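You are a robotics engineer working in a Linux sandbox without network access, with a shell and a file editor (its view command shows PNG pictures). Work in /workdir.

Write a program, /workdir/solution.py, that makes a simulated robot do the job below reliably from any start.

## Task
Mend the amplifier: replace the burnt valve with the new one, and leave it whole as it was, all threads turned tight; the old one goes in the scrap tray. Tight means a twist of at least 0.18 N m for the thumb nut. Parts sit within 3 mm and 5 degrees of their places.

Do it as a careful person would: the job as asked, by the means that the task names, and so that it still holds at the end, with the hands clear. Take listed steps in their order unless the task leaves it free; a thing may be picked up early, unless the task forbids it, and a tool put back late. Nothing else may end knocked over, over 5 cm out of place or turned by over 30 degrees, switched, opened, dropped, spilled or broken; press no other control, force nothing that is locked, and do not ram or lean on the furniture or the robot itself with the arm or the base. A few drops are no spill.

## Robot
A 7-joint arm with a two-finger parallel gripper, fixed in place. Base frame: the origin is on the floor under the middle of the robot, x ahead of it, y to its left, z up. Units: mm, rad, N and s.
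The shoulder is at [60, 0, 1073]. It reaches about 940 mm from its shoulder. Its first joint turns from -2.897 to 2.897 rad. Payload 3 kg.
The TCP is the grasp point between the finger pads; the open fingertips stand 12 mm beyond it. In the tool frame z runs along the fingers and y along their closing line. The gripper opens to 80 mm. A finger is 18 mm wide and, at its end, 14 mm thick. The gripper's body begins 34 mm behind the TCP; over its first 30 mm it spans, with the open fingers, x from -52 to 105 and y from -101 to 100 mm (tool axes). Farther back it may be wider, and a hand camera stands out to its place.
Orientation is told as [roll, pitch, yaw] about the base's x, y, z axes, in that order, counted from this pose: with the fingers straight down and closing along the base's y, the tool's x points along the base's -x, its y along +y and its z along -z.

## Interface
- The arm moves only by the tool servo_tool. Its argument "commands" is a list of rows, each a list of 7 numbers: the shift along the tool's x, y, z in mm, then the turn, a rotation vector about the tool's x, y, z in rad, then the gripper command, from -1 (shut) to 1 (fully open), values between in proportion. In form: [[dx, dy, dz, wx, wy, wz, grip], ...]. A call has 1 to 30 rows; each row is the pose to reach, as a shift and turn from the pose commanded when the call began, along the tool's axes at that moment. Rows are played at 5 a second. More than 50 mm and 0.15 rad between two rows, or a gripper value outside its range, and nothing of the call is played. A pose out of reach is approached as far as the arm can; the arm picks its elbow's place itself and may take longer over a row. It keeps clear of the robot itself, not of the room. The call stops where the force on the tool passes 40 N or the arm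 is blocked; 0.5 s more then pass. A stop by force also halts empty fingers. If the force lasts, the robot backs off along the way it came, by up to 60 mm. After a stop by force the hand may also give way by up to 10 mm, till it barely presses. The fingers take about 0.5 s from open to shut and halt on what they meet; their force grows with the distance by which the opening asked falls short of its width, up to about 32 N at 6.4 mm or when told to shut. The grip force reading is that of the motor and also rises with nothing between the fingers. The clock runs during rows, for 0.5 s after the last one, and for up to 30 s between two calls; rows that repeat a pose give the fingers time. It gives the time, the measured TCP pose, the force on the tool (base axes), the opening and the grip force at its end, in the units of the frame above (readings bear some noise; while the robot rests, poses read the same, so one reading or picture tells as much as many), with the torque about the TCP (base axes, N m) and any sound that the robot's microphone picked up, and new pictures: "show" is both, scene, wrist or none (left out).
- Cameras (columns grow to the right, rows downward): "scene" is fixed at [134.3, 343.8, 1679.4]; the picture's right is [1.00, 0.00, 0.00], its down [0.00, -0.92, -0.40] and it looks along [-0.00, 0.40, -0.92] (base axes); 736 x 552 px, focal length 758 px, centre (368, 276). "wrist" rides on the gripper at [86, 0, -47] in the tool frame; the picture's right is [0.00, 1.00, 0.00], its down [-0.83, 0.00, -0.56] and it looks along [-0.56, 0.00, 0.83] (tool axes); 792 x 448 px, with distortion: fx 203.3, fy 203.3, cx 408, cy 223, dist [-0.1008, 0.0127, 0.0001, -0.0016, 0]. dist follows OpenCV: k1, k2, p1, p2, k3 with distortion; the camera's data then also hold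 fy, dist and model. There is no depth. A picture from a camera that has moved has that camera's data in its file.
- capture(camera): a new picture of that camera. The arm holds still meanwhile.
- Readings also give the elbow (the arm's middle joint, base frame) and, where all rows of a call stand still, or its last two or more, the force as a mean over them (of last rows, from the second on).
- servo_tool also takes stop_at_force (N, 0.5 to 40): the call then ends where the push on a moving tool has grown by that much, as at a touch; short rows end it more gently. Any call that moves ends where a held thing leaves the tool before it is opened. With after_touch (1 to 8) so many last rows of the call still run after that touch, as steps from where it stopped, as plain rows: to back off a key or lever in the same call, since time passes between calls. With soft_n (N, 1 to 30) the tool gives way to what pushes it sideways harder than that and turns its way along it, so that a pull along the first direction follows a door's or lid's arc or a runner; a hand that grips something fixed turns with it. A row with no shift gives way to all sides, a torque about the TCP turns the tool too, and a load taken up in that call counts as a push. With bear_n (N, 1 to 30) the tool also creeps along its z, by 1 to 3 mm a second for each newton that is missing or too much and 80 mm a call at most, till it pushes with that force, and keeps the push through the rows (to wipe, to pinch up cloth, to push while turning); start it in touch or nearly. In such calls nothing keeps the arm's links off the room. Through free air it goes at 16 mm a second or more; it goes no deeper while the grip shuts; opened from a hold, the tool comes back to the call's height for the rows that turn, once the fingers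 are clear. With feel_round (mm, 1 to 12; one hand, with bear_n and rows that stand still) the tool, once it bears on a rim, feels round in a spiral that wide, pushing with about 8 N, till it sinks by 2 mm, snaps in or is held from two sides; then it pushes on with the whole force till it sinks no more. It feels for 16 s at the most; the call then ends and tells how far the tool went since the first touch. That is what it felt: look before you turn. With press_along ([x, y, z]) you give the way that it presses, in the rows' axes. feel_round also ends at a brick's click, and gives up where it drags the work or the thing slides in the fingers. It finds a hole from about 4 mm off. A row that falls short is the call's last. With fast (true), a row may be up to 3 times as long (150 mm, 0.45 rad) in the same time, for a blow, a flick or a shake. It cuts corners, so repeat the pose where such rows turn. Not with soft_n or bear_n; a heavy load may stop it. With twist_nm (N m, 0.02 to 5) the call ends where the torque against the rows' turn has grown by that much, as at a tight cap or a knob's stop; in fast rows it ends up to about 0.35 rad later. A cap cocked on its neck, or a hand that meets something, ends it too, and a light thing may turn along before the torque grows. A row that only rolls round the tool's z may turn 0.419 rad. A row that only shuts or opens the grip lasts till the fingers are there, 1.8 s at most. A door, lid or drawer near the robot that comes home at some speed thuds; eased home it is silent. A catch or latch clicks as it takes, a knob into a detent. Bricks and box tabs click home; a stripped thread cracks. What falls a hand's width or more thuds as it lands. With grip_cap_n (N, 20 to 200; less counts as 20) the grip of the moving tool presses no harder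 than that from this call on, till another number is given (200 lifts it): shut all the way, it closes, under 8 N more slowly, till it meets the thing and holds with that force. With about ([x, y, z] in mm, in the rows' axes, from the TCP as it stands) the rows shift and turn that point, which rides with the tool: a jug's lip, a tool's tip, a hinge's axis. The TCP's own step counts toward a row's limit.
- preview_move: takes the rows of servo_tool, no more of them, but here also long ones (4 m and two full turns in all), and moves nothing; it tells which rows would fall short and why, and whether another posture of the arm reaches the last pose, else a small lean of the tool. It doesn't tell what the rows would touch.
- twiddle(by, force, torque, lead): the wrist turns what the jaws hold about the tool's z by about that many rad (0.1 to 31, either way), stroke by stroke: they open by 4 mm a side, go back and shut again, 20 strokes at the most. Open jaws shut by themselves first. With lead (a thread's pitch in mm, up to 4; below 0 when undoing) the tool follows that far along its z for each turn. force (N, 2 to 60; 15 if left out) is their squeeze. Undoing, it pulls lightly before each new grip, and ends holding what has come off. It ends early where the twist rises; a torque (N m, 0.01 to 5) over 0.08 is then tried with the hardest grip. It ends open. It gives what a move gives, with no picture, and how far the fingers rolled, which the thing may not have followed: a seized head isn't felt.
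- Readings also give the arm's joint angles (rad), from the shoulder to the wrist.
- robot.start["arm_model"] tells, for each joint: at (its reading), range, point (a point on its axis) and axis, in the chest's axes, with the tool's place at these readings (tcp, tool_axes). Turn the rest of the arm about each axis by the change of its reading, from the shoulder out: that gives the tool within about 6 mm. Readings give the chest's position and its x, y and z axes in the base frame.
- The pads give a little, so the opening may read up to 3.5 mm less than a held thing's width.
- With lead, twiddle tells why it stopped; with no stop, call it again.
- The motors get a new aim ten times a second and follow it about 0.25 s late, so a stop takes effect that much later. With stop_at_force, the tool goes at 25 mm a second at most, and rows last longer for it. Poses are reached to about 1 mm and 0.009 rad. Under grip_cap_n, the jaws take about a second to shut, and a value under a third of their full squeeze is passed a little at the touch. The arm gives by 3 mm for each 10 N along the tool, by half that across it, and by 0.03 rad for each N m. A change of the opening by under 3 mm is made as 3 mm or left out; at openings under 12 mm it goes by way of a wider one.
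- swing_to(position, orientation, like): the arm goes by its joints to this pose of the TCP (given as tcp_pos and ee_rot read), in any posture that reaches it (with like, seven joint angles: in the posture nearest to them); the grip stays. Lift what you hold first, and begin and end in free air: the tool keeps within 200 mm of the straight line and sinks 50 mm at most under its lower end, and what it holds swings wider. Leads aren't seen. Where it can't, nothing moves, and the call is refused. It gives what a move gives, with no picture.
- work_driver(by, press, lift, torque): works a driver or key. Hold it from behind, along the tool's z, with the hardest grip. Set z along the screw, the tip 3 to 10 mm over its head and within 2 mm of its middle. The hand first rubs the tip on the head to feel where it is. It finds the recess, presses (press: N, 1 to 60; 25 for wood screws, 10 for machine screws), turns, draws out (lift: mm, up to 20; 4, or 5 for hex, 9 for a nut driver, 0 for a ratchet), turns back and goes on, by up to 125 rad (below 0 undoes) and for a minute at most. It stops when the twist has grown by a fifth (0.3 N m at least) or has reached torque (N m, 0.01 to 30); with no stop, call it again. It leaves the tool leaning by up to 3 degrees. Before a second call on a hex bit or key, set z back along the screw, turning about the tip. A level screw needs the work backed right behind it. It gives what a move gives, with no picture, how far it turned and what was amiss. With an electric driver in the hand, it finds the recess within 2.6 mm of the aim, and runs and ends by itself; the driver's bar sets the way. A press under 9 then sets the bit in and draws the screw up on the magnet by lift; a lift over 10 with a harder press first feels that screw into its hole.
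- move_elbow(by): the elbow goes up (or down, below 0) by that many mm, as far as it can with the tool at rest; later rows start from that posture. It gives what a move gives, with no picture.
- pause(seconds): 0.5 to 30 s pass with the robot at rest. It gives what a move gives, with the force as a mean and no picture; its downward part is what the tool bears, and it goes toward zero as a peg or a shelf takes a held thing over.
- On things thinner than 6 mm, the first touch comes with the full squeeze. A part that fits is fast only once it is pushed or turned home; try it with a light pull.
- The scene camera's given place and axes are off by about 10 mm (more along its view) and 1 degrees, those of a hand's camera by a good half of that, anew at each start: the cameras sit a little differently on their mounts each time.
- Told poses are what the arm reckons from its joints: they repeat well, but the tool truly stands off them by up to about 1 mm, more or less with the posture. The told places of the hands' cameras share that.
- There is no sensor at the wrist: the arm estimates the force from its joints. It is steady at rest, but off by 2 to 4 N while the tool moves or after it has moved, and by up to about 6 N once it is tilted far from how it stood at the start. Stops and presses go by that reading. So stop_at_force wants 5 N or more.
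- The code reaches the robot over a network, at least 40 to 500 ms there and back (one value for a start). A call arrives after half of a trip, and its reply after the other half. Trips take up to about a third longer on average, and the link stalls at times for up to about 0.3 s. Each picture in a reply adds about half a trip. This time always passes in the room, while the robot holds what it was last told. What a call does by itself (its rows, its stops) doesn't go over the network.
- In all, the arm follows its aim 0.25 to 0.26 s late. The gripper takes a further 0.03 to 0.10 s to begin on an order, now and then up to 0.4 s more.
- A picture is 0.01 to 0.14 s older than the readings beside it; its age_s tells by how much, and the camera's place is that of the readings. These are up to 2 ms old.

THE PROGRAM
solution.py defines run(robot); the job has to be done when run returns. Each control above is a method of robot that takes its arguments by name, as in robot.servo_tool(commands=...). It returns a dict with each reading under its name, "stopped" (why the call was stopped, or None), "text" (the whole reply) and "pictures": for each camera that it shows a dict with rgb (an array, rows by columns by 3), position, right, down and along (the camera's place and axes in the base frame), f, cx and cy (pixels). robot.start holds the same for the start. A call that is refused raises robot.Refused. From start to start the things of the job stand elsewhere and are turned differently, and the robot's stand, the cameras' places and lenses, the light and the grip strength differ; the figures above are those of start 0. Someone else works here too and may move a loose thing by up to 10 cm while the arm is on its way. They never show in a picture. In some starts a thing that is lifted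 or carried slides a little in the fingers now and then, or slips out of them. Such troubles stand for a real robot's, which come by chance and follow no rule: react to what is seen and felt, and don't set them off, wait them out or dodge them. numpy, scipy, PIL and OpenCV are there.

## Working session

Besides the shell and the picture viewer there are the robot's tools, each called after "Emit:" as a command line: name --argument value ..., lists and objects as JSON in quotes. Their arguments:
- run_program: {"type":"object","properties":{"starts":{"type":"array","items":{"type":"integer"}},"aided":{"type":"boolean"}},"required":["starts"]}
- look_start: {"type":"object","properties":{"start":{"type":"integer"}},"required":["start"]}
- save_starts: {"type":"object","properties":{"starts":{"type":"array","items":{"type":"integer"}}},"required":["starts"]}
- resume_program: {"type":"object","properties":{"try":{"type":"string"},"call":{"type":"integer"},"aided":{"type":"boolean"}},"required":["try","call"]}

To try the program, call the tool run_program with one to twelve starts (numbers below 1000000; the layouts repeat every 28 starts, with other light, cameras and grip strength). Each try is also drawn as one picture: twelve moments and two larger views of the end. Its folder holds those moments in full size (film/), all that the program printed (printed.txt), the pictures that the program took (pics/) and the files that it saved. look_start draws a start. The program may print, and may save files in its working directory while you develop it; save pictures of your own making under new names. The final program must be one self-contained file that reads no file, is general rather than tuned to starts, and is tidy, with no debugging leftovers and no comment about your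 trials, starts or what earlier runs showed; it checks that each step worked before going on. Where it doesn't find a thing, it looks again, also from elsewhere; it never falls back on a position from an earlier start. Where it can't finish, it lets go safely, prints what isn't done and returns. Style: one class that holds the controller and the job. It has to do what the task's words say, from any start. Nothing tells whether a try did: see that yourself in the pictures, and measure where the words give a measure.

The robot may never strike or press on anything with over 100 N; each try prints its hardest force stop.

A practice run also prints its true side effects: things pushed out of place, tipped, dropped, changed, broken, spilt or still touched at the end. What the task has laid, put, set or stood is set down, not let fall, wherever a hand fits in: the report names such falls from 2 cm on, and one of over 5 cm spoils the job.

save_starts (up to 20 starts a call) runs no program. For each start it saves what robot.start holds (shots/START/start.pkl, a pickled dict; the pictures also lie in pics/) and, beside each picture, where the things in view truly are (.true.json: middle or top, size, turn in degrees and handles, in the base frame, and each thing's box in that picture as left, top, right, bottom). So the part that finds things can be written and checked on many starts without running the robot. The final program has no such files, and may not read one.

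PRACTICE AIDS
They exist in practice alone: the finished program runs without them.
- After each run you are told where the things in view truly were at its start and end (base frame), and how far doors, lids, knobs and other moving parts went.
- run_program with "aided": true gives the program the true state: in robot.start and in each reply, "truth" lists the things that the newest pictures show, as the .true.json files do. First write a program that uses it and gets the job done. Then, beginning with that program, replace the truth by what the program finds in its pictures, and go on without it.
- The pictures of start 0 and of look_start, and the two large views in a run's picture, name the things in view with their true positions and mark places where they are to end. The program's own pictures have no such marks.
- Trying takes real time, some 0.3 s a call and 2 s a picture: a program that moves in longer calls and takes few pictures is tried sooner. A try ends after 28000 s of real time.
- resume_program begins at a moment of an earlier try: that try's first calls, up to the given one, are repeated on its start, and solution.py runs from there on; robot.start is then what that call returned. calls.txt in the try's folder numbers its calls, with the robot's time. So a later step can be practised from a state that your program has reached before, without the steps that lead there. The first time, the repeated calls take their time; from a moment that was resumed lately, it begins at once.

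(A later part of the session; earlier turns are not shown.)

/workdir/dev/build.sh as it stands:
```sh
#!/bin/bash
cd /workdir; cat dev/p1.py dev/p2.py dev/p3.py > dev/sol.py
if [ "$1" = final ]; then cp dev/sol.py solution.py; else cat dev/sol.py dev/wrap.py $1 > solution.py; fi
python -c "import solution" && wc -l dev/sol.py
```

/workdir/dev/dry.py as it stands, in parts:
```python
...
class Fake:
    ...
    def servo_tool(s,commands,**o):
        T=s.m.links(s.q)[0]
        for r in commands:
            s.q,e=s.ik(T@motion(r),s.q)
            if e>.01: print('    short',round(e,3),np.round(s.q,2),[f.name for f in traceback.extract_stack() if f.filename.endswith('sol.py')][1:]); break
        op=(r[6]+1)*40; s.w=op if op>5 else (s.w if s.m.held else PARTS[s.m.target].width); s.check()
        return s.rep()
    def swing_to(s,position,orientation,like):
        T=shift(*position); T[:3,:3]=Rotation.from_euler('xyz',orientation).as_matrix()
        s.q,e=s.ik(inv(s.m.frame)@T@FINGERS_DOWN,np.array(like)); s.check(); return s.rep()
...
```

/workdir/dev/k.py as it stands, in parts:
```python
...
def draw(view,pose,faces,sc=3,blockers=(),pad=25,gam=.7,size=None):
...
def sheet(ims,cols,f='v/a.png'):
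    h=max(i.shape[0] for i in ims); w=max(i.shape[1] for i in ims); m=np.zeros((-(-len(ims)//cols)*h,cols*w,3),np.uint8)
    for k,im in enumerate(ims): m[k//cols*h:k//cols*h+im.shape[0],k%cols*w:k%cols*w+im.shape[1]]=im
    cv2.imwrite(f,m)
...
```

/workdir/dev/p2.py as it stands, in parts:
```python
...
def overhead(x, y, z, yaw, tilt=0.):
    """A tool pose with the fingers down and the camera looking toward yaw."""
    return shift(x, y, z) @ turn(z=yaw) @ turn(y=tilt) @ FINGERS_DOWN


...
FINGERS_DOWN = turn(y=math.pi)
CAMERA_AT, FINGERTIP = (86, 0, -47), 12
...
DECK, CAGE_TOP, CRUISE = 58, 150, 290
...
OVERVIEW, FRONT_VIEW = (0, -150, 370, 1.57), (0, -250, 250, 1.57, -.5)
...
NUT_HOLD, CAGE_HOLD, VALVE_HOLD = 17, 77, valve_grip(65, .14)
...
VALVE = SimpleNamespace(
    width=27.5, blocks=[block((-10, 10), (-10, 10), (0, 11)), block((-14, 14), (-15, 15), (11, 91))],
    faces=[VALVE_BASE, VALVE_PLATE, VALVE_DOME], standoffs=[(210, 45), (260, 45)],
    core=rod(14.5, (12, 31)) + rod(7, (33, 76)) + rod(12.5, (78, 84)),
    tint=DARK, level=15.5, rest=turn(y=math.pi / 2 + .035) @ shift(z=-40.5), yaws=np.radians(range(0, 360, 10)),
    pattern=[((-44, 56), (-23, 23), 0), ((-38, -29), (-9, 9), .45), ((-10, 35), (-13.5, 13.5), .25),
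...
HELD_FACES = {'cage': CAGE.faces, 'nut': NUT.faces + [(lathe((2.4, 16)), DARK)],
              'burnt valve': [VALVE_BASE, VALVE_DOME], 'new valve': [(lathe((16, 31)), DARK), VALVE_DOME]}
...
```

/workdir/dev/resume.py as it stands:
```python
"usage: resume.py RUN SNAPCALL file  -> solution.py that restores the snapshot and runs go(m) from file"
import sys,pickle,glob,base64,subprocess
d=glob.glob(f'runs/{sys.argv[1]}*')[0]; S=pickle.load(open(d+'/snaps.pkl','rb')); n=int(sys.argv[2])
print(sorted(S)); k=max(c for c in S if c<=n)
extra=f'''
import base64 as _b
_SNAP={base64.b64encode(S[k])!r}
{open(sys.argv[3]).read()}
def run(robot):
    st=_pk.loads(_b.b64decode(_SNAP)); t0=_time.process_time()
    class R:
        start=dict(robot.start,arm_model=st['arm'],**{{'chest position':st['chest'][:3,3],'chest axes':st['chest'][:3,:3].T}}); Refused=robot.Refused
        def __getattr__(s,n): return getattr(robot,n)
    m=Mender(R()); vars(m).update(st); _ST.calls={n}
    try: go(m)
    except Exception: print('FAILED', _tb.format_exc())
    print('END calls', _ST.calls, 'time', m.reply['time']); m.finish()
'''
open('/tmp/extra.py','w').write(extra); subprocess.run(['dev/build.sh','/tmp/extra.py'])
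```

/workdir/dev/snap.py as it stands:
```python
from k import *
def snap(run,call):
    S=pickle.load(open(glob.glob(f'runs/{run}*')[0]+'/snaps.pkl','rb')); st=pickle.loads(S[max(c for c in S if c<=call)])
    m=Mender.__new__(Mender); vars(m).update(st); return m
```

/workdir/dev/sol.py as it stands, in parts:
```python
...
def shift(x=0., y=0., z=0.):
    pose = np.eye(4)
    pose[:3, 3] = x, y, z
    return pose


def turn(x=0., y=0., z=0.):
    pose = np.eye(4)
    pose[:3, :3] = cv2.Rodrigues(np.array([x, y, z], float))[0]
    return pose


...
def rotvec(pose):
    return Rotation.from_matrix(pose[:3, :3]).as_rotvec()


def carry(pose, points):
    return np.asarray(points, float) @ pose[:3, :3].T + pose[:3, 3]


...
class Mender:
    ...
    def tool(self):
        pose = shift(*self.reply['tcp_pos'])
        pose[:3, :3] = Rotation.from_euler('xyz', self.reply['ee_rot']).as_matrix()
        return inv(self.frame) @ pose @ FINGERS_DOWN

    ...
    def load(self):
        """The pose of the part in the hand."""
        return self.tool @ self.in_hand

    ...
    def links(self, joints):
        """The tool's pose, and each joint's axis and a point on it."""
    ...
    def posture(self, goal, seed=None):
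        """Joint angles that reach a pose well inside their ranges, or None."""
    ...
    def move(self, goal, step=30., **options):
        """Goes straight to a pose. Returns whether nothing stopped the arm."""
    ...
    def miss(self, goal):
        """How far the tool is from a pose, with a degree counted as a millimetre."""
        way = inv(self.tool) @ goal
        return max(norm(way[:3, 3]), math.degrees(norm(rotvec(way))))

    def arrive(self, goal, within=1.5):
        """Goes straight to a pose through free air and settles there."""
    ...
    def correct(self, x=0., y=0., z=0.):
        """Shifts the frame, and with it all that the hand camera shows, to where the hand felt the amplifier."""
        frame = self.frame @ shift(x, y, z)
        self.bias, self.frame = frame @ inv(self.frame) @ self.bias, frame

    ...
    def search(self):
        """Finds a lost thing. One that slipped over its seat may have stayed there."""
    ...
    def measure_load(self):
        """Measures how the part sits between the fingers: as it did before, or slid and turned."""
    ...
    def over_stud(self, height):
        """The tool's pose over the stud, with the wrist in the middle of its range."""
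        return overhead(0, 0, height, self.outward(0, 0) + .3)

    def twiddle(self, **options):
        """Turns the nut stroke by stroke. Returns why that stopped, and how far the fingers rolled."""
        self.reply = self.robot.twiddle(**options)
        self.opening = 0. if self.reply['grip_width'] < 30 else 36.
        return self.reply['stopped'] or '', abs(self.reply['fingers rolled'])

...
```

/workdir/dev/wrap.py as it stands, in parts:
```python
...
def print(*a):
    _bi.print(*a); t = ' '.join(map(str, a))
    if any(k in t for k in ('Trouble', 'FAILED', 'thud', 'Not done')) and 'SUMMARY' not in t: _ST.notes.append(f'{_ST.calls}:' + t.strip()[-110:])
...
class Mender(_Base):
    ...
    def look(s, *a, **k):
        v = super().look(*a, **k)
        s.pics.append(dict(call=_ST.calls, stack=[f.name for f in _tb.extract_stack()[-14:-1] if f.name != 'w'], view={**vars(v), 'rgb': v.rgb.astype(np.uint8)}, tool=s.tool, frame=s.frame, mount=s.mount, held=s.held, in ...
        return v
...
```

View /workdir/runs/033_start62/film.png

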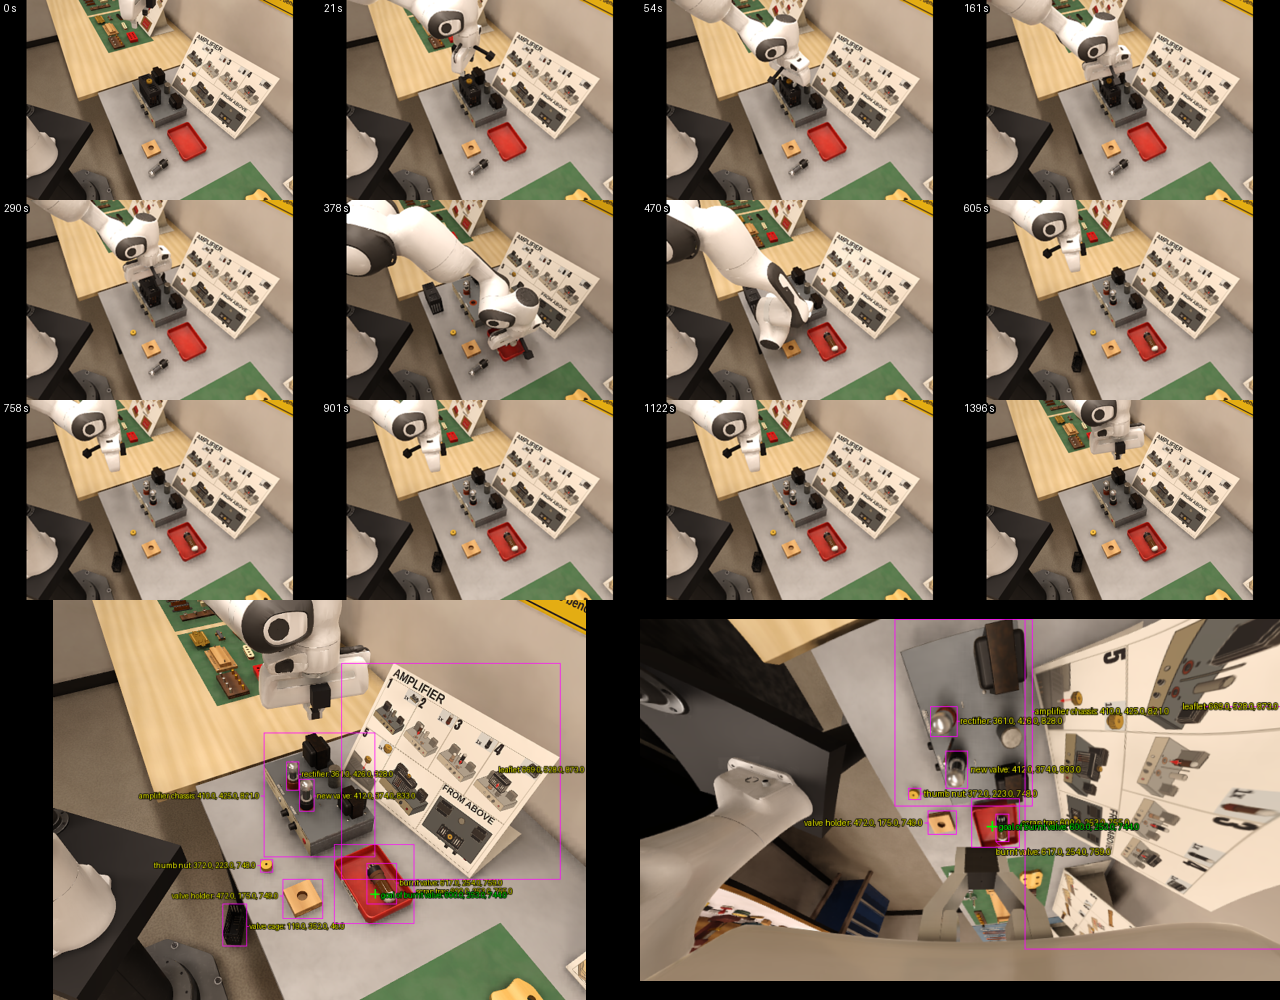

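View /workdir/start0/pics/000_scene.png

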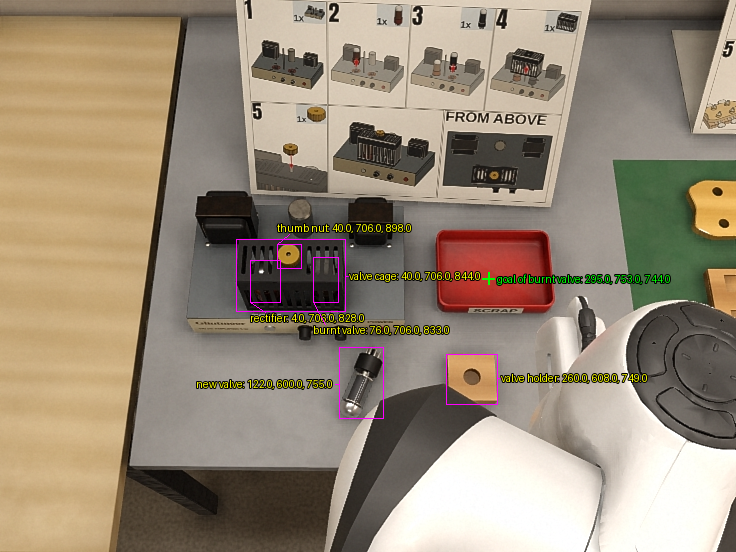

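```bash
cd /workdir && for d in runs/0*; do f=$d/printed.txt; [ -f $f ] || continue; grep -n 'left the tool' $f | grep -v SUMMARY | while read l; do n=${l%%:*}; st=$(head -$n $f | grep ' > ' | tail -1 | cut -c1-40); echo "$d [$st] $(echo $l | sed 's/the commanded pose is now the measured one//' | cut -c1-150)"; done; done; echo; grep -l 'END calls' runs/0[23]*/printed.txt | wc -l; grep -H 'measure_load' runs/0[23]*/printed.txt | python -c "
import sys,re
for l in sys.stdin:
    m=re.search(r'moved (\[[^\]]*\]) (\[[^\]]*\])',l)
    if m:
        a,b=eval(m[1]),eval(m[2])
        if max(map(abs,a))>3.5 or abs(b[1])>4: print(l.strip()[5:170].replace('/printed.txt',''))
"
```

```text
runs/023_start29 [110 t364 > shift_valve []] 61: ! 118 servo_tool stopped in row 1: the held thing left the tool;  [] [309.5, 362.8, 790.5] 0.0
runs/023_start41 [37 t252 > park []] 18: ! 40 swing_to the held thing left the tool;  ['heard: thud'] [183.4, 519.0, 918.0] 0.0
runs/023_start41 [133 t413 > shift_valve []] 75: ! 146 swing_to the held thing left the tool;  [] [170.5, 451.3, 814.8] 0.0
runs/023_start50 [219 t621 > start_nut []] 97: ! 220 servo_tool stopped in row 1: the held thing left the tool;  [] [389.5, -115.9, 790.4] 0.0
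runs/023_start55 [230 t547 > start_nut []] 97: ! 231 servo_tool stopped in row 6: the held thing left the tool;  ['heard: thud'] [341.9, 319.1, 958.2] 0.0
runs/033_start59 [196 t518 > fit_cage []] 79: ! 198 servo_tool stopped in row 5: the held thing left the tool;  ['heard: thud'] [74.6, 563.4, 972.7] 0.0
runs/033_start62 [176 t501 > fit_cage []] 79: ! 178 servo_tool stopped in row 4: the held thing left the tool;  [] [214.6, 349.8, 931.9] 0.0
runs/033_start64 [41 t251 > park []] 23: ! 44 swing_to the held thing left the tool;  ['heard: thud'] [412.2, 452.5, 1008.5] 0.0

42
020_start0:   124 measure_load new valve share 0.82 moved [5.8,0.5,-3.6] [0.0,3.5,0.9] w 26.9 err [0.4,1.0,1.0] tilt 3 vs 3.9
023_start50:   153 measure_load new valve share 0.96 moved [-2.8,0.0,0.6] [0.0,5.2,0.0] w 26.8 err [-0.1,0.3,-1.9] tilt 5 vs 5.6
023_start50:   244 measure_load nut share 0.62 moved [-4.4,0.0,4.1] [0.0,7.6,0.0] w 16.0 err [-2.7,2.9,-4.5] tilt 91 vs 7.4
023_start50:   373 measure_load nut share 0.70 moved [-1.1,0.0,-0.1] [0.0,4.3,0.0] w 15.8 err [-2.1,2.0,-3.8] tilt 90 vs 11.4
031_start40:   201 measure_load new valve share 0.91 moved [-5.0,0.0,0.8] [0.0,5.2,0.0] w 26.7 err [-0.5,-0.3,-2.1] tilt 3 vs 5.3
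033_start62:   126 measure_load new valve share 0.41 moved [4.1,0.0,2.6] [0.0,-0.2,0.0] w 26.8 err [-1.6,0.8,3.0] tilt 0 vs 0.2
```

```bash
cd /workdir && cat > /tmp/go.py <<'EOF'
def go(m):
    m.measure_load()
    print(m.tool[:3,3], m.in_hand.round(2))
    up = m.tool[:3,:3].T @ (0,0,30)
    for k in range(3):
        r = m.robot.servo_tool(commands=[[*(up*j),0,0,0,-1] for j in range(1,4 if k else 6)], show='both'); m.reply = r
        print(r['time'], m.tool[:3,3], r['stopped'], r['grip_width'], [(carry(inv(m.frame), t['centre']).round(), t.get('tilt'), t.get('yaw')) for t in r['truth'] if t['name']=='valve cage'])
        if r['stopped']: break
    for k in range(4):
        r = m.robot.capture(camera='scene')
        print([(carry(inv(m.frame), t['centre']).round(), t.get('tilt'), t.get('yaw')) for t in r['truth'] if t['name']=='valve cage'])
EOF
python dev/resume.py 033_start62 176 /tmp/go.py; sed -n 170,182p runs/033_start62/calls.txt
```

```text
1470 dev/sol.py
[0, 19, 38, 46, 57, 65, 85, 105, 121, 157, 176, 178, 179, 185, 206, 207, 211, 234, 235, 239, 260, 261, 265, 286, 287, 291, 312, 313, 317, 338, 339, 343, 364, 365, 369, 390, 391, 395, 418, 419, 423, 444, 445, 449, 472, 473, 479]
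170 493.9 s servo_tool
171 494.7 s servo_tool
172 497.5 s servo_tool
173 498.7 s servo_tool
174 498.8 s capture
175 500.3 s servo_tool
176 501.1 s servo_tool
177 501.2 s capture
178 503.3 s servo_tool
179 505.9 s servo_tool
180 508.9 s swing_to
181 509.0 s capture
182 511.1 s swing_to
```

Emit:
resume_program --try "033_start62" --call 176 --aided true

```text
start 62: the program ran to its end; ended at 503 s after 6 calls; force stops 0; side effects: va cage on the floor; picture: runs/034_start62/film.png
truly, at the start (base frame, mm): valve cage middle [386.0, 400.0, 844.0], turned -45.0 degrees; rectifier middle [361.0, 426.0, 828.0], turned -45.0 degrees; new valve middle [528.0, 107.0, 755.0], turned 158.0 degrees; thumb nut middle [386.0, 400.0, 898.0], turned -45.0 degrees; burnt valve middle [412.0, 375.0, 833.0], turned -45.0 degrees; scrap top [600.0, 253.0, 744.0], turned -45.0 degrees; amplifier chassis middle [410.0, 425.0, 821.0], turned -45.0 degrees
truly, at the end (base frame, mm): valve cage middle [-191.0, 543.0, 28.0], turned -16.0 degrees; rectifier middle [361.0, 426.0, 828.0], turned -45.0 degrees; new valve middle [412.0, 374.0, 833.0], turned -76.0 degrees; thumb nut middle [372.0, 223.0, 748.0], turned 105.0 degrees; burnt valve middle [617.0, 254.0, 759.0], turned 27.0 degrees; scrap top [600.0, 253.0, 744.0], turned -45.0 degrees; amplifier chassis middle [410.0, 425.0, 821.0], turned -45.0 degrees; valve holder middle [472.0, 175.0, 749.0], turned -45.0 degrees; scrap tray middle [600.0, 253.0, 755.0], turned -45.0 degrees
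   177 measure_load cage share 0.83 moved [-0.1,0.0,-0.1] [0.0,0.0,0.0] w 54.0 err [0.7,-0.1,0.5] tilt 0 vs 0.2
[ -85.54084703 -156.2829348   106.9       ] [[ 1.000e+00  0.000e+00  1.000e-02  8.000e-02]
 [ 0.000e+00 -1.000e+00  0.000e+00  0.000e+00]
 [ 1.000e-02  0.000e+00 -1.000e+00  7.701e+01]
 [ 0.000e+00  0.000e+00  0.000e+00  1.000e+00]]
   ! 178 servo_tool stopped in row 4: the held thing left the tool; the commanded pose is now the measured one [] [214.7, 349.8, 948.5] 0.0
502.6 [ -85.82403881 -156.56542802  207.9       ] stopped in row 4: the held thing left the tool; the commanded pose is now the measured one 0.0 [(array([-136., -305., -226.]), 98, 130.0)]
[(array([-229., -274., -659.]), 148, -102.0)]
[(array([-337., -268., -648.]), 30, 77.0)]
[(array([-437., -268., -674.]), 91, 6.0)]
[(array([-502., -288., -690.]), 120, -12.0)]
END calls 182 time 502.6
```

```bash
cd /workdir && cat > /tmp/go.py <<'EOF'
def show(m):
    for k in range(3):
        r = m.robot.capture(camera='scene' if k != 1 else 'wrist')
        print([(carry(inv(m.frame), t['centre']).round(), t.get('tilt'), t.get('yaw')) for t in r['truth'] if t['name']=='valve cage'])
def go(m):
    for goal in [shift(40, 40, -10) @ m.tool] + [shift(40, 40, z) @ m.tool for z in range(0, 200, 10)]:
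        ok = m.move(goal)
        print(m.reply['time'], m.tool[:3, 3].round(), m.reply['grip_width'])
        if not ok or m.reply['grip_width'] < 20: break
    show(m)
EOF
python dev/resume.py 033_start62 176 /tmp/go.py >/dev/null
```

```text
(no output)
```

Emit:
resume_program --try "033_start62" --call 176 --aided true

```text
start 62: the program ran to its end; ended at 519 s after 24 calls; force stops 0; side effects: va cage is still touched; picture: runs/035_start62/film.png
truly, at the start (base frame, mm): valve cage middle [386.0, 400.0, 844.0], turned -45.0 degrees; rectifier middle [361.0, 426.0, 828.0], turned -45.0 degrees; new valve middle [528.0, 107.0, 755.0], turned 158.0 degrees; thumb nut middle [386.0, 400.0, 898.0], turned -45.0 degrees; burnt valve middle [412.0, 375.0, 833.0], turned -45.0 degrees; scrap top [600.0, 253.0, 744.0], turned -45.0 degrees; amplifier chassis middle [410.0, 425.0, 821.0], turned -45.0 degrees
truly, at the end (base frame, mm): valve cage middle [273.0, 349.0, 986.0], turned -43.0 degrees; rectifier middle [361.0, 426.0, 828.0], turned -45.0 degrees; new valve middle [412.0, 374.0, 833.0], turned -76.0 degrees; thumb nut middle [372.0, 223.0, 748.0], turned 105.0 degrees; burnt valve middle [617.0, 254.0, 759.0], turned 27.0 degrees; scrap top [600.0, 253.0, 744.0], turned -45.0 degrees; amplifier chassis middle [410.0, 425.0, 821.0], turned -45.0 degrees; valve holder middle [472.0, 175.0, 749.0], turned -45.0 degrees; scrap tray middle [600.0, 253.0, 755.0], turned -45.0 degrees
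   MOVED valve cage 0 [215. 350. 816.] -> 177 [273. 350. 786.] -43.0 0
502.1 [ -46. -115.   98.] 54.0
503.4 [ -46. -117.  106.] 54.0
504.2 [ -46. -116.  118.] 54.0
505.0 [ -45. -116.  126.] 54.0
505.8 [ -46. -116.  136.] 54.0
506.6 [ -46. -116.  148.] 54.0
507.4 [ -46. -116.  157.] 54.0
508.2 [ -46. -117.  166.] 54.0
509.0 [ -45. -116.  177.] 54.0
509.8 [ -46. -116.  187.] 54.0
510.6 [ -45. -116.  196.] 54.0
511.4 [ -46. -116.  207.] 54.0
512.1 [ -46. -116.  217.] 54.0
513.0 [ -45. -116.  227.] 54.0
513.8 [ -46. -117.  237.] 54.0
514.5 [ -46. -117.  246.] 54.0
515.3 [ -45. -116.  258.] 54.0
516.2 [ -45. -116.  267.] 54.0
517.0 [ -46. -116.  276.] 54.0
517.8 [ -46. -117.  287.] 54.0
518.6 [ -45. -116.  296.] 54.0
[(array([ -44., -116.,  244.]), 0, -43.0)]
[(array([ -44., -116.,  245.]), 0, -43.0)]
[(array([ -44., -116.,  245.]), 0, -43.0)]
END calls 200 time 518.6
```

```bash
cd /workdir && grep -v '^ *$' runs/023_start41/printed.txt | cut -c1-200 | sed -n '14,24p;72,84p'; echo; grep -v '^ *$' runs/023_start55/printed.txt | cut -c1-200 | sed -n '90,106p'; echo; grep -v '^ *$' runs/023_start50/printed.txt | cut -c1-200 | sed -n '90,106p'; echo;  grep -v '^ *$' runs/023_start29/printed.txt | cut -c1-200 | sed -n '56,68p'
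```

```text
   35 twiddle [-0.4,-1.8,175.3] it has come off its thread and is still held rolled -9.774 w 24.8
   MOVED thumb nut 35 [103. 683. 908.] -> 36 [103. 683. 933.] 154.0 0
   37 measure_load nut share 0.87 moved [0.8,0.0,-0.1] [0.0,-1.5,0.0] w 24.7 err [-1.0,-0.7,-1.8] tilt 0 vs 1.2
37 t252 > park []
   ! 40 swing_to the held thing left the tool; the commanded pose is now the measured one ['heard: thud'] [183.4, 519.0, 918.0] 0.0
TROUBLE the nut slipped out of the fingers
40 t260 > recover []
41 t263 > survey []
   45 spot new valve [229.0,-149.9,16.8] err [-0.8,0.8,-2.0] tilt 92 vs 92.0
   45 spot nut [178.4,-139.6,0.0] err [2.2,0.8,-2.2] tilt 180 vs 0.0
   45 spot tray [256.0,47.5,0.2] err [0.5,1.3,-2.0] tilt None vs 0.0
   136 confirm new valve share 0.69 err [-0.7,0.3,-2.2] tilt 92 vs 92.0
   138 feel False at [217.7,-111.2,32.0] goal [217.2,-111.6,32.3] F [-0.3, 0.8, -0.1]
   MOVED valve holder 142 [227. 423. 749.] -> 143 [223. 425. 749.] -34.0 0
   ! 146 swing_to the held thing left the tool; the commanded pose is now the measured one [] [170.5, 451.3, 814.8] 0.0
TROUBLE the new valve slipped out of the fingers
146 t449 > recover []
147 t452 > survey []
   152 spot new valve [98.2,-130.0,17.0] err [0.1,0.7,-1.8] tilt 92 vs 92.0
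   152 spot burnt valve [220.8,37.0,16.8] err [-0.5,3.9,-6.1] tilt 92 vs 92.0
   152 spot nut [373.9,-133.4,-0.1] err [-1.6,1.5,-2.3] tilt 180 vs 0.0
   152 spot cage [-126.2,-133.4,-0.5] err [-0.5,0.4,-2.8] tilt 0 vs 0.0
   152 spot tray [256.2,47.5,0.2] err [0.7,1.3,-2.0] tilt None vs 0.0
   152 spot holder [268.2,-97.0,0.1] err [0.1,1.0,-2.1] tilt 0 vs 0.0

   214 let_go tool [0.3,1.0,134.5]
215 t526 > pick_up ['nut']
215 t526 > locate ['nut']
   219 spot nut [375.4,-136.0,-0.1] err [-0.3,-1.5,-1.1] tilt 0 vs 0.0
   222 confirm nut share 1.00 err [-0.7,-1.7,-1.6] tilt 0 vs 0.0
   227 feel False at [375.4,-136.8,13.9] goal [375.1,-136.2,14.5] F [0.0, 0.2, 1.3]
230 t547 > start_nut []
   ! 231 servo_tool stopped in row 6: the held thing left the tool; the commanded pose is now the measured one ['heard: thud'] [341.9, 319.1, 958.2] 0.0
TROUBLE the nut slipped out of the fingers
231 t549 > recover []
232 t552 > survey []
   236 spot burnt valve None
   236 spot nut [376.6,-138.3,-0.0] err [1.6,-1.7,-1.1] tilt 0 vs 0.0
   236 spot tray [256.0,46.8,0.3] err [1.9,-1.2,-0.8] tilt None vs 0.0
   236 spot holder [219.8,-98.4,0.4] err [0.4,-1.4,-0.7] tilt 0 vs 0.0
236 t558 > pick_up ['nut']
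236 t558 > locate ['nut']

   205 let_go tool [0.1,0.9,135.1]
206 t602 > pick_up ['nut']
206 t602 > locate ['nut']
   211 spot nut [374.9,-116.4,-0.1] err [0.7,-1.8,-2.5] tilt 0 vs 0.0
   214 confirm nut share 0.99 err [0.8,-1.7,-2.2] tilt 0 vs 0.0
   216 feel False at [374.8,-116.8,14.9] goal [375.0,-116.3,15.2] F [-1.1, -0.8, 0.7]
219 t621 > start_nut []
   ! 220 servo_tool stopped in row 1: the held thing left the tool; the commanded pose is now the measured one [] [389.5, -115.9, 790.4] 0.0
TROUBLE the nut slipped out of the fingers
220 t622 > recover []
221 t625 > survey []
   225 spot burnt valve [222.3,47.9,16.8] err [-0.6,0.9,-6.2] tilt 92 vs 92.0
   225 spot nut [376.5,-126.3,0.1] err [1.3,-3.7,-4.3] tilt 37 vs 0.0
   225 spot tray [255.8,46.6,0.3] err [1.4,-1.9,-2.1] tilt None vs 0.0
   225 spot holder [290.1,-85.7,0.1] err [0.9,-2.2,-2.3] tilt 0 vs 0.0
225 t630 > pick_up ['nut']
225 t630 > locate ['nut']

110 t364 > shift_valve []
   113 confirm new valve share 0.72 err [-0.8,-2.7,-1.6] tilt 92 vs 92.0
   116 feel False at [271.7,-78.3,31.9] goal [271.8,-78.3,32.0] F [0.5, -1.7, 1.7]
   MOVED new valve 116 [309. 369. 755.] -> 117 [307. 367. 755.] 43.0 92
   MOVED valve holder 116 [257. 359. 749.] -> 117 [255. 356. 749.] -62.0 0
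   ! 118 servo_tool stopped in row 1: the held thing left the tool; the commanded pose is now the measured one [] [309.5, 362.8, 790.5] 0.0
TROUBLE the new valve slipped out of the fingers
118 t391 > recover []
119 t394 > survey []
   123 spot new valve [316.0,-67.6,16.8] err [-0.5,-2.9,-1.3] tilt 92 vs 92.0
   123 spot burnt valve [218.4,41.1,16.8] err [-1.2,-0.1,-5.2] tilt 92 vs 92.0
   123 spot nut [375.1,-156.8,-0.0] err [-1.0,-2.3,-1.5] tilt 0 vs 0.0
   123 spot cage [-85.2,-155.8,-0.5] err [-0.9,-2.0,-2.0] tilt 0 vs 0.0
```

```bash
cd /workdir && cat > /tmp/t.py <<'EOF'
import sys; sys.path.insert(0,'dev')
from snap import *
P=load('033_start56')
for p in P[:4]: print(p.call,p.stack[-3:],p.frame[:3,3],np.degrees(rotvec(p.frame)),(p.frame@p.tool)[:3,3], [ (k,t.get('centre')) for k,t in p.truth.items() if k=='valve cage'])
m=snap('033_start56',11); print(m.frame, m.start, m.arm['at'], m.limits)
EOF
python /tmp/t.py; cat runs/033_start56/pics/002_wrist.json | head -30; ls runs/033_start56/pics | head
```

```text
1 ['attempt', 'find_amplifier', 'sightings'] [0. 0. 0.] [0. 0. 0.] [-157.9  369.9 1192.9] [('valve cage', [40.0, 706.0, 844.0])]
2 ['attempt', 'find_amplifier', 'sightings'] [0. 0. 0.] [0. 0. 0.] [-157.9  369.9 1192.9] [('valve cage', [40.0, 706.0, 844.0])]
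13 ['recover', 'find_amplifier', 'sightings'] [0. 0. 0.] [0. 0. 0.] [-157.8  369.9 1192.8] [('valve cage', [40.0, 706.0, 844.0])]
14 ['recover', 'find_amplifier', 'sightings'] [0. 0. 0.] [0. 0. 0.] [-157.8  369.9 1192.8] [('valve cage', [40.0, 706.0, 844.0])]
[[  1.     0.01   0.    29.49]
 [ -0.01   1.     0.   702.68]
 [  0.     0.     1.   730.52]
 [  0.     0.     0.     1.  ]] [[  -1.     0.    -0.  -157.9]
 [   0.     1.     0.   369.9]
 [   0.     0.    -1.  1192.9]
 [   0.     0.     0.     1. ]] [0.98733, -0.70145, 0.83043, 2.15618, 0.49934, 1.51023, 1.65073] [[-2.86  2.86]
 [-1.73  1.73]
 [-2.86  2.86]
 [ 0.1   3.04]
 [-2.86  2.86]
 [-0.58  3.12]
 [-3.65  2.08]]
{"position": [-244.7, 370.9, 1239.6], "right": [-0.0023, 1.0, 0.0018], "down": [0.8277, 0.0009, 0.5614], "along": [0.5613, 0.0028, -0.8277], "f": 203.3, "cx": 408.0, "cy": 223.0, "fy": 203.3, "dist": [-0.1008, 0.0127, 0.0001, -0.0016, 0], "model": "radial", "age_s": 0.021}000_scene.json
000_scene.png
000_wrist.json
000_wrist.png
001_scene.json
001_scene.png
002_wrist.json
002_wrist.png
014_scene.json
014_scene.png
```

```bash
cd /workdir && cat > /tmp/go.py <<'EOF'
def go(m):
    np.set_printoptions(precision=2, suppress=True)
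    x, y, z, yaw = OVERVIEW
    goal = shift(x, y, z) @ overhead(0, 0, 0, yaw, 0) @ shift(*np.negative(CAMERA_AT))
    q = m.posture(goal); q0 = np.array(m.reply['joint angles'])
    print(q0, q, (m.frame @ goal)[:3, 3], m.reply['elbow'])
    def sw(pose, like):
        pose = m.frame @ pose
        kw = dict(position=pose[:3, 3].tolist(), orientation=Rotation.from_matrix((pose @ FINGERS_DOWN)[:3, :3]).as_euler('xyz').tolist())
        if like is not None: kw['like'] = like.tolist()
        try:
            m.reply = m.robot.swing_to(**kw); print('ok', kw, m.reply['joint angles']); return True
        except m.robot.Refused as e: print('no', kw)
    for f in (1, .5, .25, .1):
        l = q0 + (q - q0) * f
        if sw(m.links(l)[0], l): return
    sw(goal, None)
EOF
python dev/resume.py 033_start56 11 /tmp/go.py >/dev/null
```

```text
(no output)
```

Emit:
resume_program --try "033_start56" --call 2 --aided true

```text
start 56: the program ran to its end; ended at 4 s after 5 calls; force stops 0; side effects: none; picture: runs/036_start56/film.png
truly, at the start (base frame, mm): valve cage middle [40.0, 706.0, 844.0], turned 0.0 degrees; rectifier middle [4.0, 706.0, 828.0], turned 0.0 degrees; new valve middle [121.0, 600.0, 755.0], turned -27.0 degrees; thumb nut middle [40.0, 706.0, 898.0], turned 0.0 degrees; burnt valve middle [76.0, 706.0, 833.0], turned 0.0 degrees; scrap top [295.0, 753.0, 744.0], turned 0.0 degrees
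truly, at the end (base frame, mm): valve cage middle [40.0, 706.0, 844.0], turned 0.0 degrees; rectifier middle [4.0, 706.0, 828.0], turned 0.0 degrees; new valve middle [121.0, 600.0, 755.0], turned -27.0 degrees; thumb nut middle [40.0, 706.0, 898.0], turned 0.0 degrees; burnt valve middle [76.0, 706.0, 833.0], turned 0.0 degrees; scrap top [295.0, 753.0, 744.0], turned 0.0 degrees
[ 0.99 -0.7   0.83  2.15  0.5   1.51  1.65] [ 1.6   0.29  0.02  1.73 -0.01  1.12  0.06] [  29.11  638.68 1053.52] [-80.0, -101.1, 1350.1]
   refused swing_to it found no way there; nothing moved
no {'position': [29.11282445944657, 638.6835356280765, 1053.524784120164], 'orientation': [0.0, -2.220446049250313e-16, 1.5630981856525739], 'like': [1.6038931064890067, 0.29022414752028736, 0.017299097468584268, 1.7279867469359595, -0.005575169033237626, 1.1234738021045056, 0.05978792632621821]}
   refused swing_to it found no way there; nothing moved
no {'position': [-67.65185243712529, 505.15792811935296, 1211.2915494082356], 'orientation': [0.15657786488370645, 0.07398035143180559, 0.8121268820211127], 'like': [1.2959465532445034, -0.2058879262398563, 0.4241495487342921, 1.9414933734679796, 0.2467124154833812, 1.316736901052253, 0.8553939631631091]}
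   refused swing_to it found no way there; nothing moved
no {'position': [-118.78675670769022, 430.058813955249, 1227.9210268384081], 'orientation': [0.09065039140146097, 0.08674215217509973, 0.4301611170630321], 'like': [1.1419732766222517, -0.45394396311992813, 0.627574774367146, 2.04824668673399, 0.3728562077416906, 1.4133684505261264, 1.2531969815815547]}
   refused swing_to it found no way there; nothing moved
no {'position': [-144.93332394089384, 391.4152806904678, 1213.0250983482879], 'orientation': [0.03429687998639962, 0.04832798547051165, 0.17953600315854062], 'like': [1.0495893106489007, -0.6027775852479712, 0.7496299097468584, 2.1122986746935957, 0.4485424830966762, 1.4713473802104506, 1.4918787926326218]}
   refused swing_to it found no way there; nothing moved
no {'position': [29.112824459446557, 638.6835356280764, 1053.524784120164], 'orientation': [0.0, -2.220446049250313e-16, 1.5630981856525736]}
END calls 16 time 3.0
```

```bash
cd /workdir && cat > /tmp/go.py <<'EOF'
def go(m):
    np.set_printoptions(precision=2, suppress=True)
    print(m.reply['text'])
    m.correct(1.6, -.8, 2.4)
    goal = m.over_stud(CAGE_TOP + NUT_HOLD + 5.35)
    print(m.posture(goal), m.tool, goal)
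    for k in range(2):
        m.move(goal); print(m.reply['text'], m.miss(goal), np.degrees(rotvec(inv(m.tool) @ goal)))
    m.look(); m.look('scene')
EOF
python dev/resume.py 033_start57 22 /tmp/go.py >/dev/null
```

```text
(no output)
```

Emit:
resume_program --try "033_start57" --call 46 --aided true

```text
start 57: the program ran to its end; ended at 273 s after 4 calls; force stops 0; side effects: none; picture: runs/037_start57/film.png
truly, at the start (base frame, mm): valve cage middle [174.0, 612.0, 844.0], turned -45.0 degrees; rectifier middle [148.0, 638.0, 828.0], turned -45.0 degrees; new valve middle [309.0, 369.0, 755.0], turned 44.0 degrees; thumb nut middle [174.0, 612.0, 898.0], turned -45.0 degrees; burnt valve middle [199.0, 587.0, 833.0], turned -45.0 degrees; scrap top [387.0, 465.0, 744.0], turned -45.0 degrees; amplifier chassis middle [198.0, 637.0, 821.0], turned -45.0 degrees
truly, at the end (base frame, mm): valve cage middle [174.0, 612.0, 844.0], turned -45.0 degrees; rectifier middle [148.0, 638.0, 828.0], turned -45.0 degrees; new valve middle [309.0, 369.0, 755.0], turned 44.0 degrees; thumb nut middle [174.0, 612.0, 903.0], turned -30.0 degrees; burnt valve middle [199.0, 587.0, 833.0], turned -45.0 degrees; amplifier chassis middle [198.0, 637.0, 821.0], turned -45.0 degrees; leaflet middle [456.0, 675.0, 873.0], turned -46.0 degrees; scrap tray middle [387.0, 465.0, 755.0], turned -45.0 degrees; valve holder middle [257.0, 359.0, 749.0], turned -64.0 degrees
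time: 270.1
tcp_pos: [174.3, 611.0, 914.7]
ee_rot: [0.002, 0.007, -1.428]
force: [0.5, 2.1, 1.0]
mean force: [0.38, 2.07, 1.02]
moment: [-0.32, 0.26, -0.05]
grip_width: 39.0
grasp_force: 0.0
joint angles: [0.463, 0.716, 1.04, 1.895, -0.752, 0.974, -3.004]
elbow: [242.0, 170.0, 1284.1]
chest position: [-0.2, 0.1, 1073.0]
chest axes: [[1.0, 0.0, 0.0], [0.0, 1.0, 0.0], [0.0, 0.0, 1.0]]
fingers rolled: -10.507
strokes: 6
   22 correct bias [1.6,-0.8,2.4]
[ 1.37  0.41  0.02  1.93 -0.01  0.8  -0.29] [[ -0.8    0.6   -0.     0.78]
 [  0.6    0.8    0.01  -0.61]
 [  0.01   0.    -1.   174.45]
 [  0.     0.     0.     1.  ]] [[  0.78  -0.62  -0.     0.  ]
 [ -0.62  -0.78   0.     0.  ]
 [ -0.     0.    -1.   172.35]
 [  0.     0.     0.     1.  ]]
time: 272.3
tcp_pos: [174.3, 611.4, 914.5]
ee_rot: [0.007, 0.005, -0.537]
force: [-0.4, 2.3, 0.4]
moment: [-0.35, 0.13, -0.06]
grip_width: 79.4
grasp_force: 0.0
joint angles: [0.264, 1.51, 1.634, 1.836, -1.499, 1.606, -3.643]
elbow: [343.0, 162.1, 1096.9]
out of reach, approached as far as the arm can: row 7 (row 7: joint 7 at its end (1 is at the shoulder); short by 0.0 mm and 0.052 rad)
joints allow a turn about the tool's z of: [5.76, 0.0]
chest position: [-0.2, 0.1, 1073.0]
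chest axes: [[1.0, -0.0002, 0.0], [0.0002, 1.0, 0.0], [0.0, 0.0, 1.0]] 127.36994103504003 [   0.54    0.29 -127.37]
time: 273.1
tcp_pos: [174.5, 611.4, 914.5]
ee_rot: [0.007, 0.003, -0.539]
force: [-0.6, 2.0, 0.7]
moment: [-0.3, 0.04, -0.12]
grip_width: 79.4
grasp_force: 0.1
joint angles: [0.265, 1.508, 1.632, 1.834, -1.497, 1.607, -3.641]
elbow: [342.2, 162.0, 1098.0]
out of reach, approached as far as the arm can: row 1 (row 1: joint 7 at its end (1 is at the shoulder); short by 0.0 mm and 0.14 rad)
joints allow a turn about the tool's z of: [5.76, 0.0]
chest position: [-0.2, 0.1, 1073.0]
chest axes: [[1.0, 0.0, 0.0], [0.0, 1.0, 0.0], [0.0, 0.0, 1.0]] 127.48401714739606 [   0.41    0.35 -127.48]
END calls 26 time 273.1
```

```bash
cd /workdir && cat > /tmp/go.py <<'EOF'
def go(m):
    np.set_printoptions(precision=2, suppress=True)
    m.correct(1.6, -.8, 2.4); m.opening = 36.
    def st(t): print(t, m.reply['time'], m.reply['joint angles'], m.reply['elbow'], m.tool[:3, 3], m.reply['stopped'])
    goal = m.over_stud(CAGE_TOP + NUT_HOLD + 5.35)
    m.move(m.tool @ turn(z=(m.limits[6].mean() - m.reply['joint angles'][6]) / 2)); st('half')
    m.arrive(goal); st('home')
    m.reply = m.robot.move_elbow(by=200); st('elbow'); print(m.reply['text'])
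    for k in range(2):
        m.reply = m.robot.twiddle(by=10.5, force=15, lead=.8); st('tw')
        m.opening = 36.
        m.move(m.tool @ turn(z=(m.limits[6].mean() - m.reply['joint angles'][6]) / 2)); st('half')
        m.arrive(m.over_stud(CAGE_TOP + NUT_HOLD + 3)); st('home')
EOF
python dev/resume.py 033_start57 22 /tmp/go.py >/dev/null
```

```text
(no output)
```

Emit:
resume_program --try "033_start57" --call 46 --aided true

```text
start 57: the program ran to its end; ended at 361 s after 9 calls; force stops 0; side effects: none; picture: runs/038_start57/film.png
truly, at the start (base frame, mm): valve cage middle [174.0, 612.0, 844.0], turned -45.0 degrees; rectifier middle [148.0, 638.0, 828.0], turned -45.0 degrees; new valve middle [309.0, 369.0, 755.0], turned 44.0 degrees; thumb nut middle [174.0, 612.0, 898.0], turned -45.0 degrees; burnt valve middle [199.0, 587.0, 833.0], turned -45.0 degrees; scrap top [387.0, 465.0, 744.0], turned -45.0 degrees; amplifier chassis middle [198.0, 637.0, 821.0], turned -45.0 degrees
truly, at the end (base frame, mm): valve cage middle [174.0, 612.0, 844.0], turned -45.0 degrees; new valve middle [309.0, 369.0, 755.0], turned 44.0 degrees; thumb nut middle [174.0, 612.0, 900.0], turned -147.0 degrees; burnt valve middle [199.0, 587.0, 833.0], turned -45.0 degrees; scrap top [387.0, 465.0, 744.0], turned -45.0 degrees; amplifier chassis middle [198.0, 637.0, 821.0], turned -45.0 degrees; leaflet middle [456.0, 675.0, 873.0], turned -46.0 degrees; scrap tray middle [387.0, 465.0, 755.0], turned -45.0 degrees; valve holder middle [257.0, 359.0, 749.0], turned -64.0 degrees
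   22 correct bias [1.6,-0.8,2.4]
half 272.3 [0.597, 0.593, 0.866, 1.915, -0.578, 0.892, -1.988] [207.0, 176.1, 1304.9] [  0.85  -0.4  174.95] None
home 275.9 [0.908, 0.469, 0.513, 1.927, -0.309, 0.82, -0.106] [155.9, 188.1, 1322.2] [  0.    -0.68 171.65] None
elbow 277.0 [1.108, 0.431, 0.295, 1.932, -0.169, 0.801, -0.199] [129.0, 193.3, 1327.0] [ -0.21  -0.33 172.05] None
time: 277.0
tcp_pos: [173.8, 611.9, 912.3]
ee_rot: [0.0, -0.002, 1.697]
force: [0.8, 0.6, 1.0]
moment: [0.0, 0.16, -0.17]
grip_width: 36.2
grasp_force: 0.0
joint angles: [1.108, 0.431, 0.295, 1.932, -0.169, 0.801, -0.199]
elbow: [129.0, 193.3, 1327.0]
out of reach, approached as far as the arm can: row 1
chest position: [-0.2, 0.1, 1073.0]
chest axes: [[1.0, 0.0, 0.0], [0.0, 1.0, 0.0], [0.0, 0.0, 1.0]]
tw 315.4 [1.114, 0.431, 0.288, 1.936, -0.155, 0.792, 0.866] [129.0, 193.3, 1327.0] [ -0.21  -0.04 170.45] None
half 317.1 [0.986, 0.454, 0.428, 1.927, -0.248, 0.81, 0.098] [144.9, 191.0, 1324.0] [ -0.07   0.24 170.75] None
home 318.1 [0.948, 0.464, 0.468, 1.927, -0.276, 0.813, -0.126] [150.9, 190.1, 1323.1] [  0.43   0.03 169.45] None
tw 358.1 [1.065, 0.443, 0.342, 1.93, -0.199, 0.801, 0.911] [136.1, 194.1, 1324.9] [ -0.28   0.03 168.45] None
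half 360.1 [0.934, 0.471, 0.485, 1.925, -0.295, 0.815, 0.122] [153.0, 191.0, 1320.9] [ -0.57  -0.54 168.25] None
home 361.1 [0.892, 0.478, 0.529, 1.922, -0.312, 0.827, -0.101] [158.9, 189.0, 1321.1] [  0.5    0.52 170.25] None
END calls 31 time 361.1
```

```bash
cd /workdir && cat > /tmp/go.py <<'EOF'
def go(m):
    m.measure_load()
    up = m.tool[:3,:3].T @ (0,0,30)
    for k in range(1):
        r = m.robot.servo_tool(commands=[[*(up*j),0,0,0,50/40-1] for j in range(1,6)], show='both'); m.reply = r
        print(r['time'], m.tool[:3,3], r['stopped'], r['grip_width'], r['grasp_force'], [(carry(inv(m.frame), t['centre']).round(), t.get('tilt'), t.get('yaw')) for t in r['truth'] if t['name']=='valve cage'])
    for k in range(3):
        r = m.robot.capture(camera='scene')
        print([(carry(inv(m.frame), t['centre']).round(), t.get('tilt'), t.get('yaw')) for t in r['truth'] if t['name']=='valve cage'])
EOF
python dev/resume.py 033_start62 176 /tmp/go.py > /dev/null
```

```text
(no output)
```

Emit:
resume_program --try "033_start62" --call 176 --aided true

```text
start 62: the program ran to its end; ended at 503 s after 5 calls; force stops 0; side effects: none; picture: runs/039_start62/film.png
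truly, at the start (base frame, mm): valve cage middle [386.0, 400.0, 844.0], turned -45.0 degrees; rectifier middle [361.0, 426.0, 828.0], turned -45.0 degrees; new valve middle [528.0, 107.0, 755.0], turned 158.0 degrees; thumb nut middle [386.0, 400.0, 898.0], turned -45.0 degrees; burnt valve middle [412.0, 375.0, 833.0], turned -45.0 degrees; scrap top [600.0, 253.0, 744.0], turned -45.0 degrees; amplifier chassis middle [410.0, 425.0, 821.0], turned -45.0 degrees
truly, at the end (base frame, mm): valve cage middle [221.0, 357.0, 786.0], turned -45.0 degrees; rectifier middle [361.0, 426.0, 828.0], turned -45.0 degrees; new valve middle [412.0, 374.0, 833.0], turned -76.0 degrees; thumb nut middle [372.0, 223.0, 748.0], turned 105.0 degrees; burnt valve middle [617.0, 254.0, 759.0], turned 27.0 degrees; scrap top [600.0, 253.0, 744.0], turned -45.0 degrees; amplifier chassis middle [410.0, 425.0, 821.0], turned -45.0 degrees; valve holder middle [472.0, 175.0, 749.0], turned -45.0 degrees; scrap tray middle [600.0, 253.0, 755.0], turned -45.0 degrees
   177 measure_load cage share 0.84 moved [-0.1,0.0,-0.2] [0.0,0.0,0.0] w 54.0 err [0.7,-0.1,0.5] tilt 0 vs 0.2
   ! 178 servo_tool stopped in row 4: the held thing left the tool; the commanded pose is now the measured one [] [215.0, 350.1, 948.4] 50.4
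502.7 [ -85.82351489 -156.14116427  207.8       ] stopped in row 4: the held thing left the tool; the commanded pose is now the measured one 50.4 0.2 [(array([ -86., -147.,   45.]), 0, -45.0)]
[(array([ -86., -147.,   45.]), 0, -45.0)]
[(array([ -86., -147.,   45.]), 0, -45.0)]
[(array([ -86., -147.,   45.]), 0, -45.0)]
END calls 181 time 502.7
```

```bash
cd /workdir && for d in runs/031* runs/033_start{58,59,60,62,63,64}; do echo $d $(grep -o 'side -[0-9]*' $d/printed.txt); grep -v '^ *$' $d/printed.txt | awk '/measure_load burnt/&&!b{b=1;print} /> fit_valve/{f=1} f&&/feel|measure/{print} /push_valve/{print;f=0}' | cut -c1-125; done | sed 's/measure_load//; s/F \[.*//' | tail -48
```

```text
   166 push_valve True [34.8,1.8,113.0] 
runs/031_start51 side -92
   94  burnt valve share 0.97 moved [-0.2,0.0,-0.5] [0.0,-0.1,0.0] w 27.0 err [0.8,-0.4,-0.8] tilt 1 vs 0.5
   173  new valve share 0.93 moved [-1.3,0.0,0.2] [0.0,-0.1,0.0] w 26.7 err [0.3,2.0,-0.9] tilt 3 vs 0.0
   179 feel True at [35.1,-1.4,122.4] goal [35.2,-1.6,112.1] 
   187 feel True at [35.4,1.2,117.5] goal [35.3,0.4,112.1] 
   195 push_valve True [35.3,1.2,112.0] 
runs/031_start55 side -35
   95  burnt valve share 0.96 moved [0.5,0.0,-0.6] [0.0,0.1,0.0] w 26.8 err [0.4,-0.3,-0.2] tilt 1 vs 0.3
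   156  new valve share 0.93 moved [-0.6,0.0,-0.3] [0.0,2.8,0.0] w 26.8 err [-1.0,0.9,0.3] tilt 0 vs 2.8
   162 feel True at [36.5,1.1,122.3] goal [36.7,0.2,111.6] 
   170 feel True at [34.0,2.4,117.7] goal [35.1,1.4,111.6] 
   180 push_valve True [33.9,2.3,112.0] 
runs/033_start58 side -42
   95  burnt valve share 0.99 moved [0.0,0.0,-0.8] [0.0,-0.3,0.0] w 26.6 err [0.2,-0.3,-0.2] tilt 0 vs 0.3
   160  new valve share 0.99 moved [0.5,0.0,1.2] [0.0,-0.2,0.0] w 26.9 err [0.0,-0.7,0.2] tilt 1 vs 0.3
   168 feel True at [36.9,-1.5,117.4] goal [37.4,-1.3,110.8] 
   178 push_valve True [36.9,-1.0,110.9] 
runs/033_start59 side -35
   100  burnt valve share 1.00 moved [-0.2,0.0,-0.5] [0.0,-0.2,0.0] w 26.9 err [0.6,0.1,0.5] tilt 1 vs 0.3
   140  new valve share 0.85 moved [1.2,0.0,0.6] [0.0,-0.3,0.0] w 26.9 err [1.3,-0.1,0.6] tilt 0 vs 0.6
   146 feel True at [37.7,-1.1,118.4] goal [37.9,-0.6,108.8] 
   153 feel True at [36.6,0.1,117.7] goal [36.3,0.6,108.8] 
   160 feel True at [39.2,-1.5,119.8] goal [39.6,-1.7,108.8] 
   168 feel True at [36.9,-0.9,114.5] goal [36.8,-2.2,108.8] 
   177 push_valve True [37.0,-0.9,109.0] 
runs/033_start60 side -42
   100  burnt valve share 0.98 moved [-0.1,0.0,-0.4] [0.0,-0.3,0.0] w 26.7 err [0.5,-0.2,0.0] tilt 0 vs 0.3
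   144  new valve share 0.99 moved [-0.2,0.0,0.5] [0.0,0.2,0.0] w 26.7 err [0.4,-0.0,0.1] tilt 0 vs 0.2
   151 feel True at [36.4,-0.7,115.8] goal [36.7,-0.5,110.5] 
   160 push_valve True [35.8,0.3,110.0] 
runs/033_start62 side -42
   83  burnt valve share 1.00 moved [1.5,0.0,-2.5] [0.0,-0.3,0.0] w 27.2 err [-0.9,1.3,2.4] tilt 1 vs 0.3
   126  new valve share 0.41 moved [4.1,0.0,2.6] [0.0,-0.2,0.0] w 26.8 err [-1.6,0.8,3.0] tilt 0 vs 0.2
   132 feel True at [38.2,-2.1,118.1] goal [38.4,-1.2,109.3] 
   139 feel True at [37.7,-1.2,119.0] goal [36.9,0.2,109.3] 
   148 feel True at [39.7,-2.3,114.3] goal [39.9,-2.5,109.3] 
   155 push_valve True [39.3,-2.1,109.6] 
runs/033_start63 side -92
   95  burnt valve share 1.00 moved [-0.1,0.0,-0.6] [0.0,-0.1,0.0] w 26.8 err [0.1,-0.4,0.4] tilt 0 vs 0.2
   138  new valve share 0.97 moved [-2.4,0.0,0.1] [0.0,-0.5,0.0] w 26.8 err [-0.2,-0.9,1.1] tilt 0 vs 0.3
   145 feel True at [35.7,-1.5,118.2] goal [36.3,-1.2,112.4] 
   153 push_valve True [35.8,-1.6,112.6] 
runs/033_start64 side -42
   96  burnt valve share 1.00 moved [-0.3,0.0,-0.2] [0.0,-0.3,0.0] w 26.8 err [0.8,-0.4,-0.1] tilt 0 vs 0.4
   160  new valve share 0.99 moved [0.4,0.0,0.5] [0.0,-0.1,0.0] w 26.8 err [0.9,0.1,0.0] tilt 1 vs 0.3
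   167 feel True at [37.2,-0.2,114.9] goal [37.1,-0.4,109.5] 
   174 push_valve True [37.2,-0.6,109.5] 
```

```bash
cd /workdir && cat > /tmp/t.py <<'EOF'
import sys; sys.path.insert(0,'dev')
from k import *
ims=[]
for d in (58,59,60,62,63,64):
    P=load(f'033_start{d}')
    for i,p in enumerate(P):
        if p.stack[-1]=='measure_load' and p.held=='new valve':
            nxt=P[i+1].in_hand
            ims.append(draw(p.v,p.v.eye@p.tool@nxt,HELD_FACES['new valve'],blockers=VALVE.core,size=300,gam=.5))
sheet(ims,4)
EOF
python /tmp/t.py
```

```text
(no output)
```

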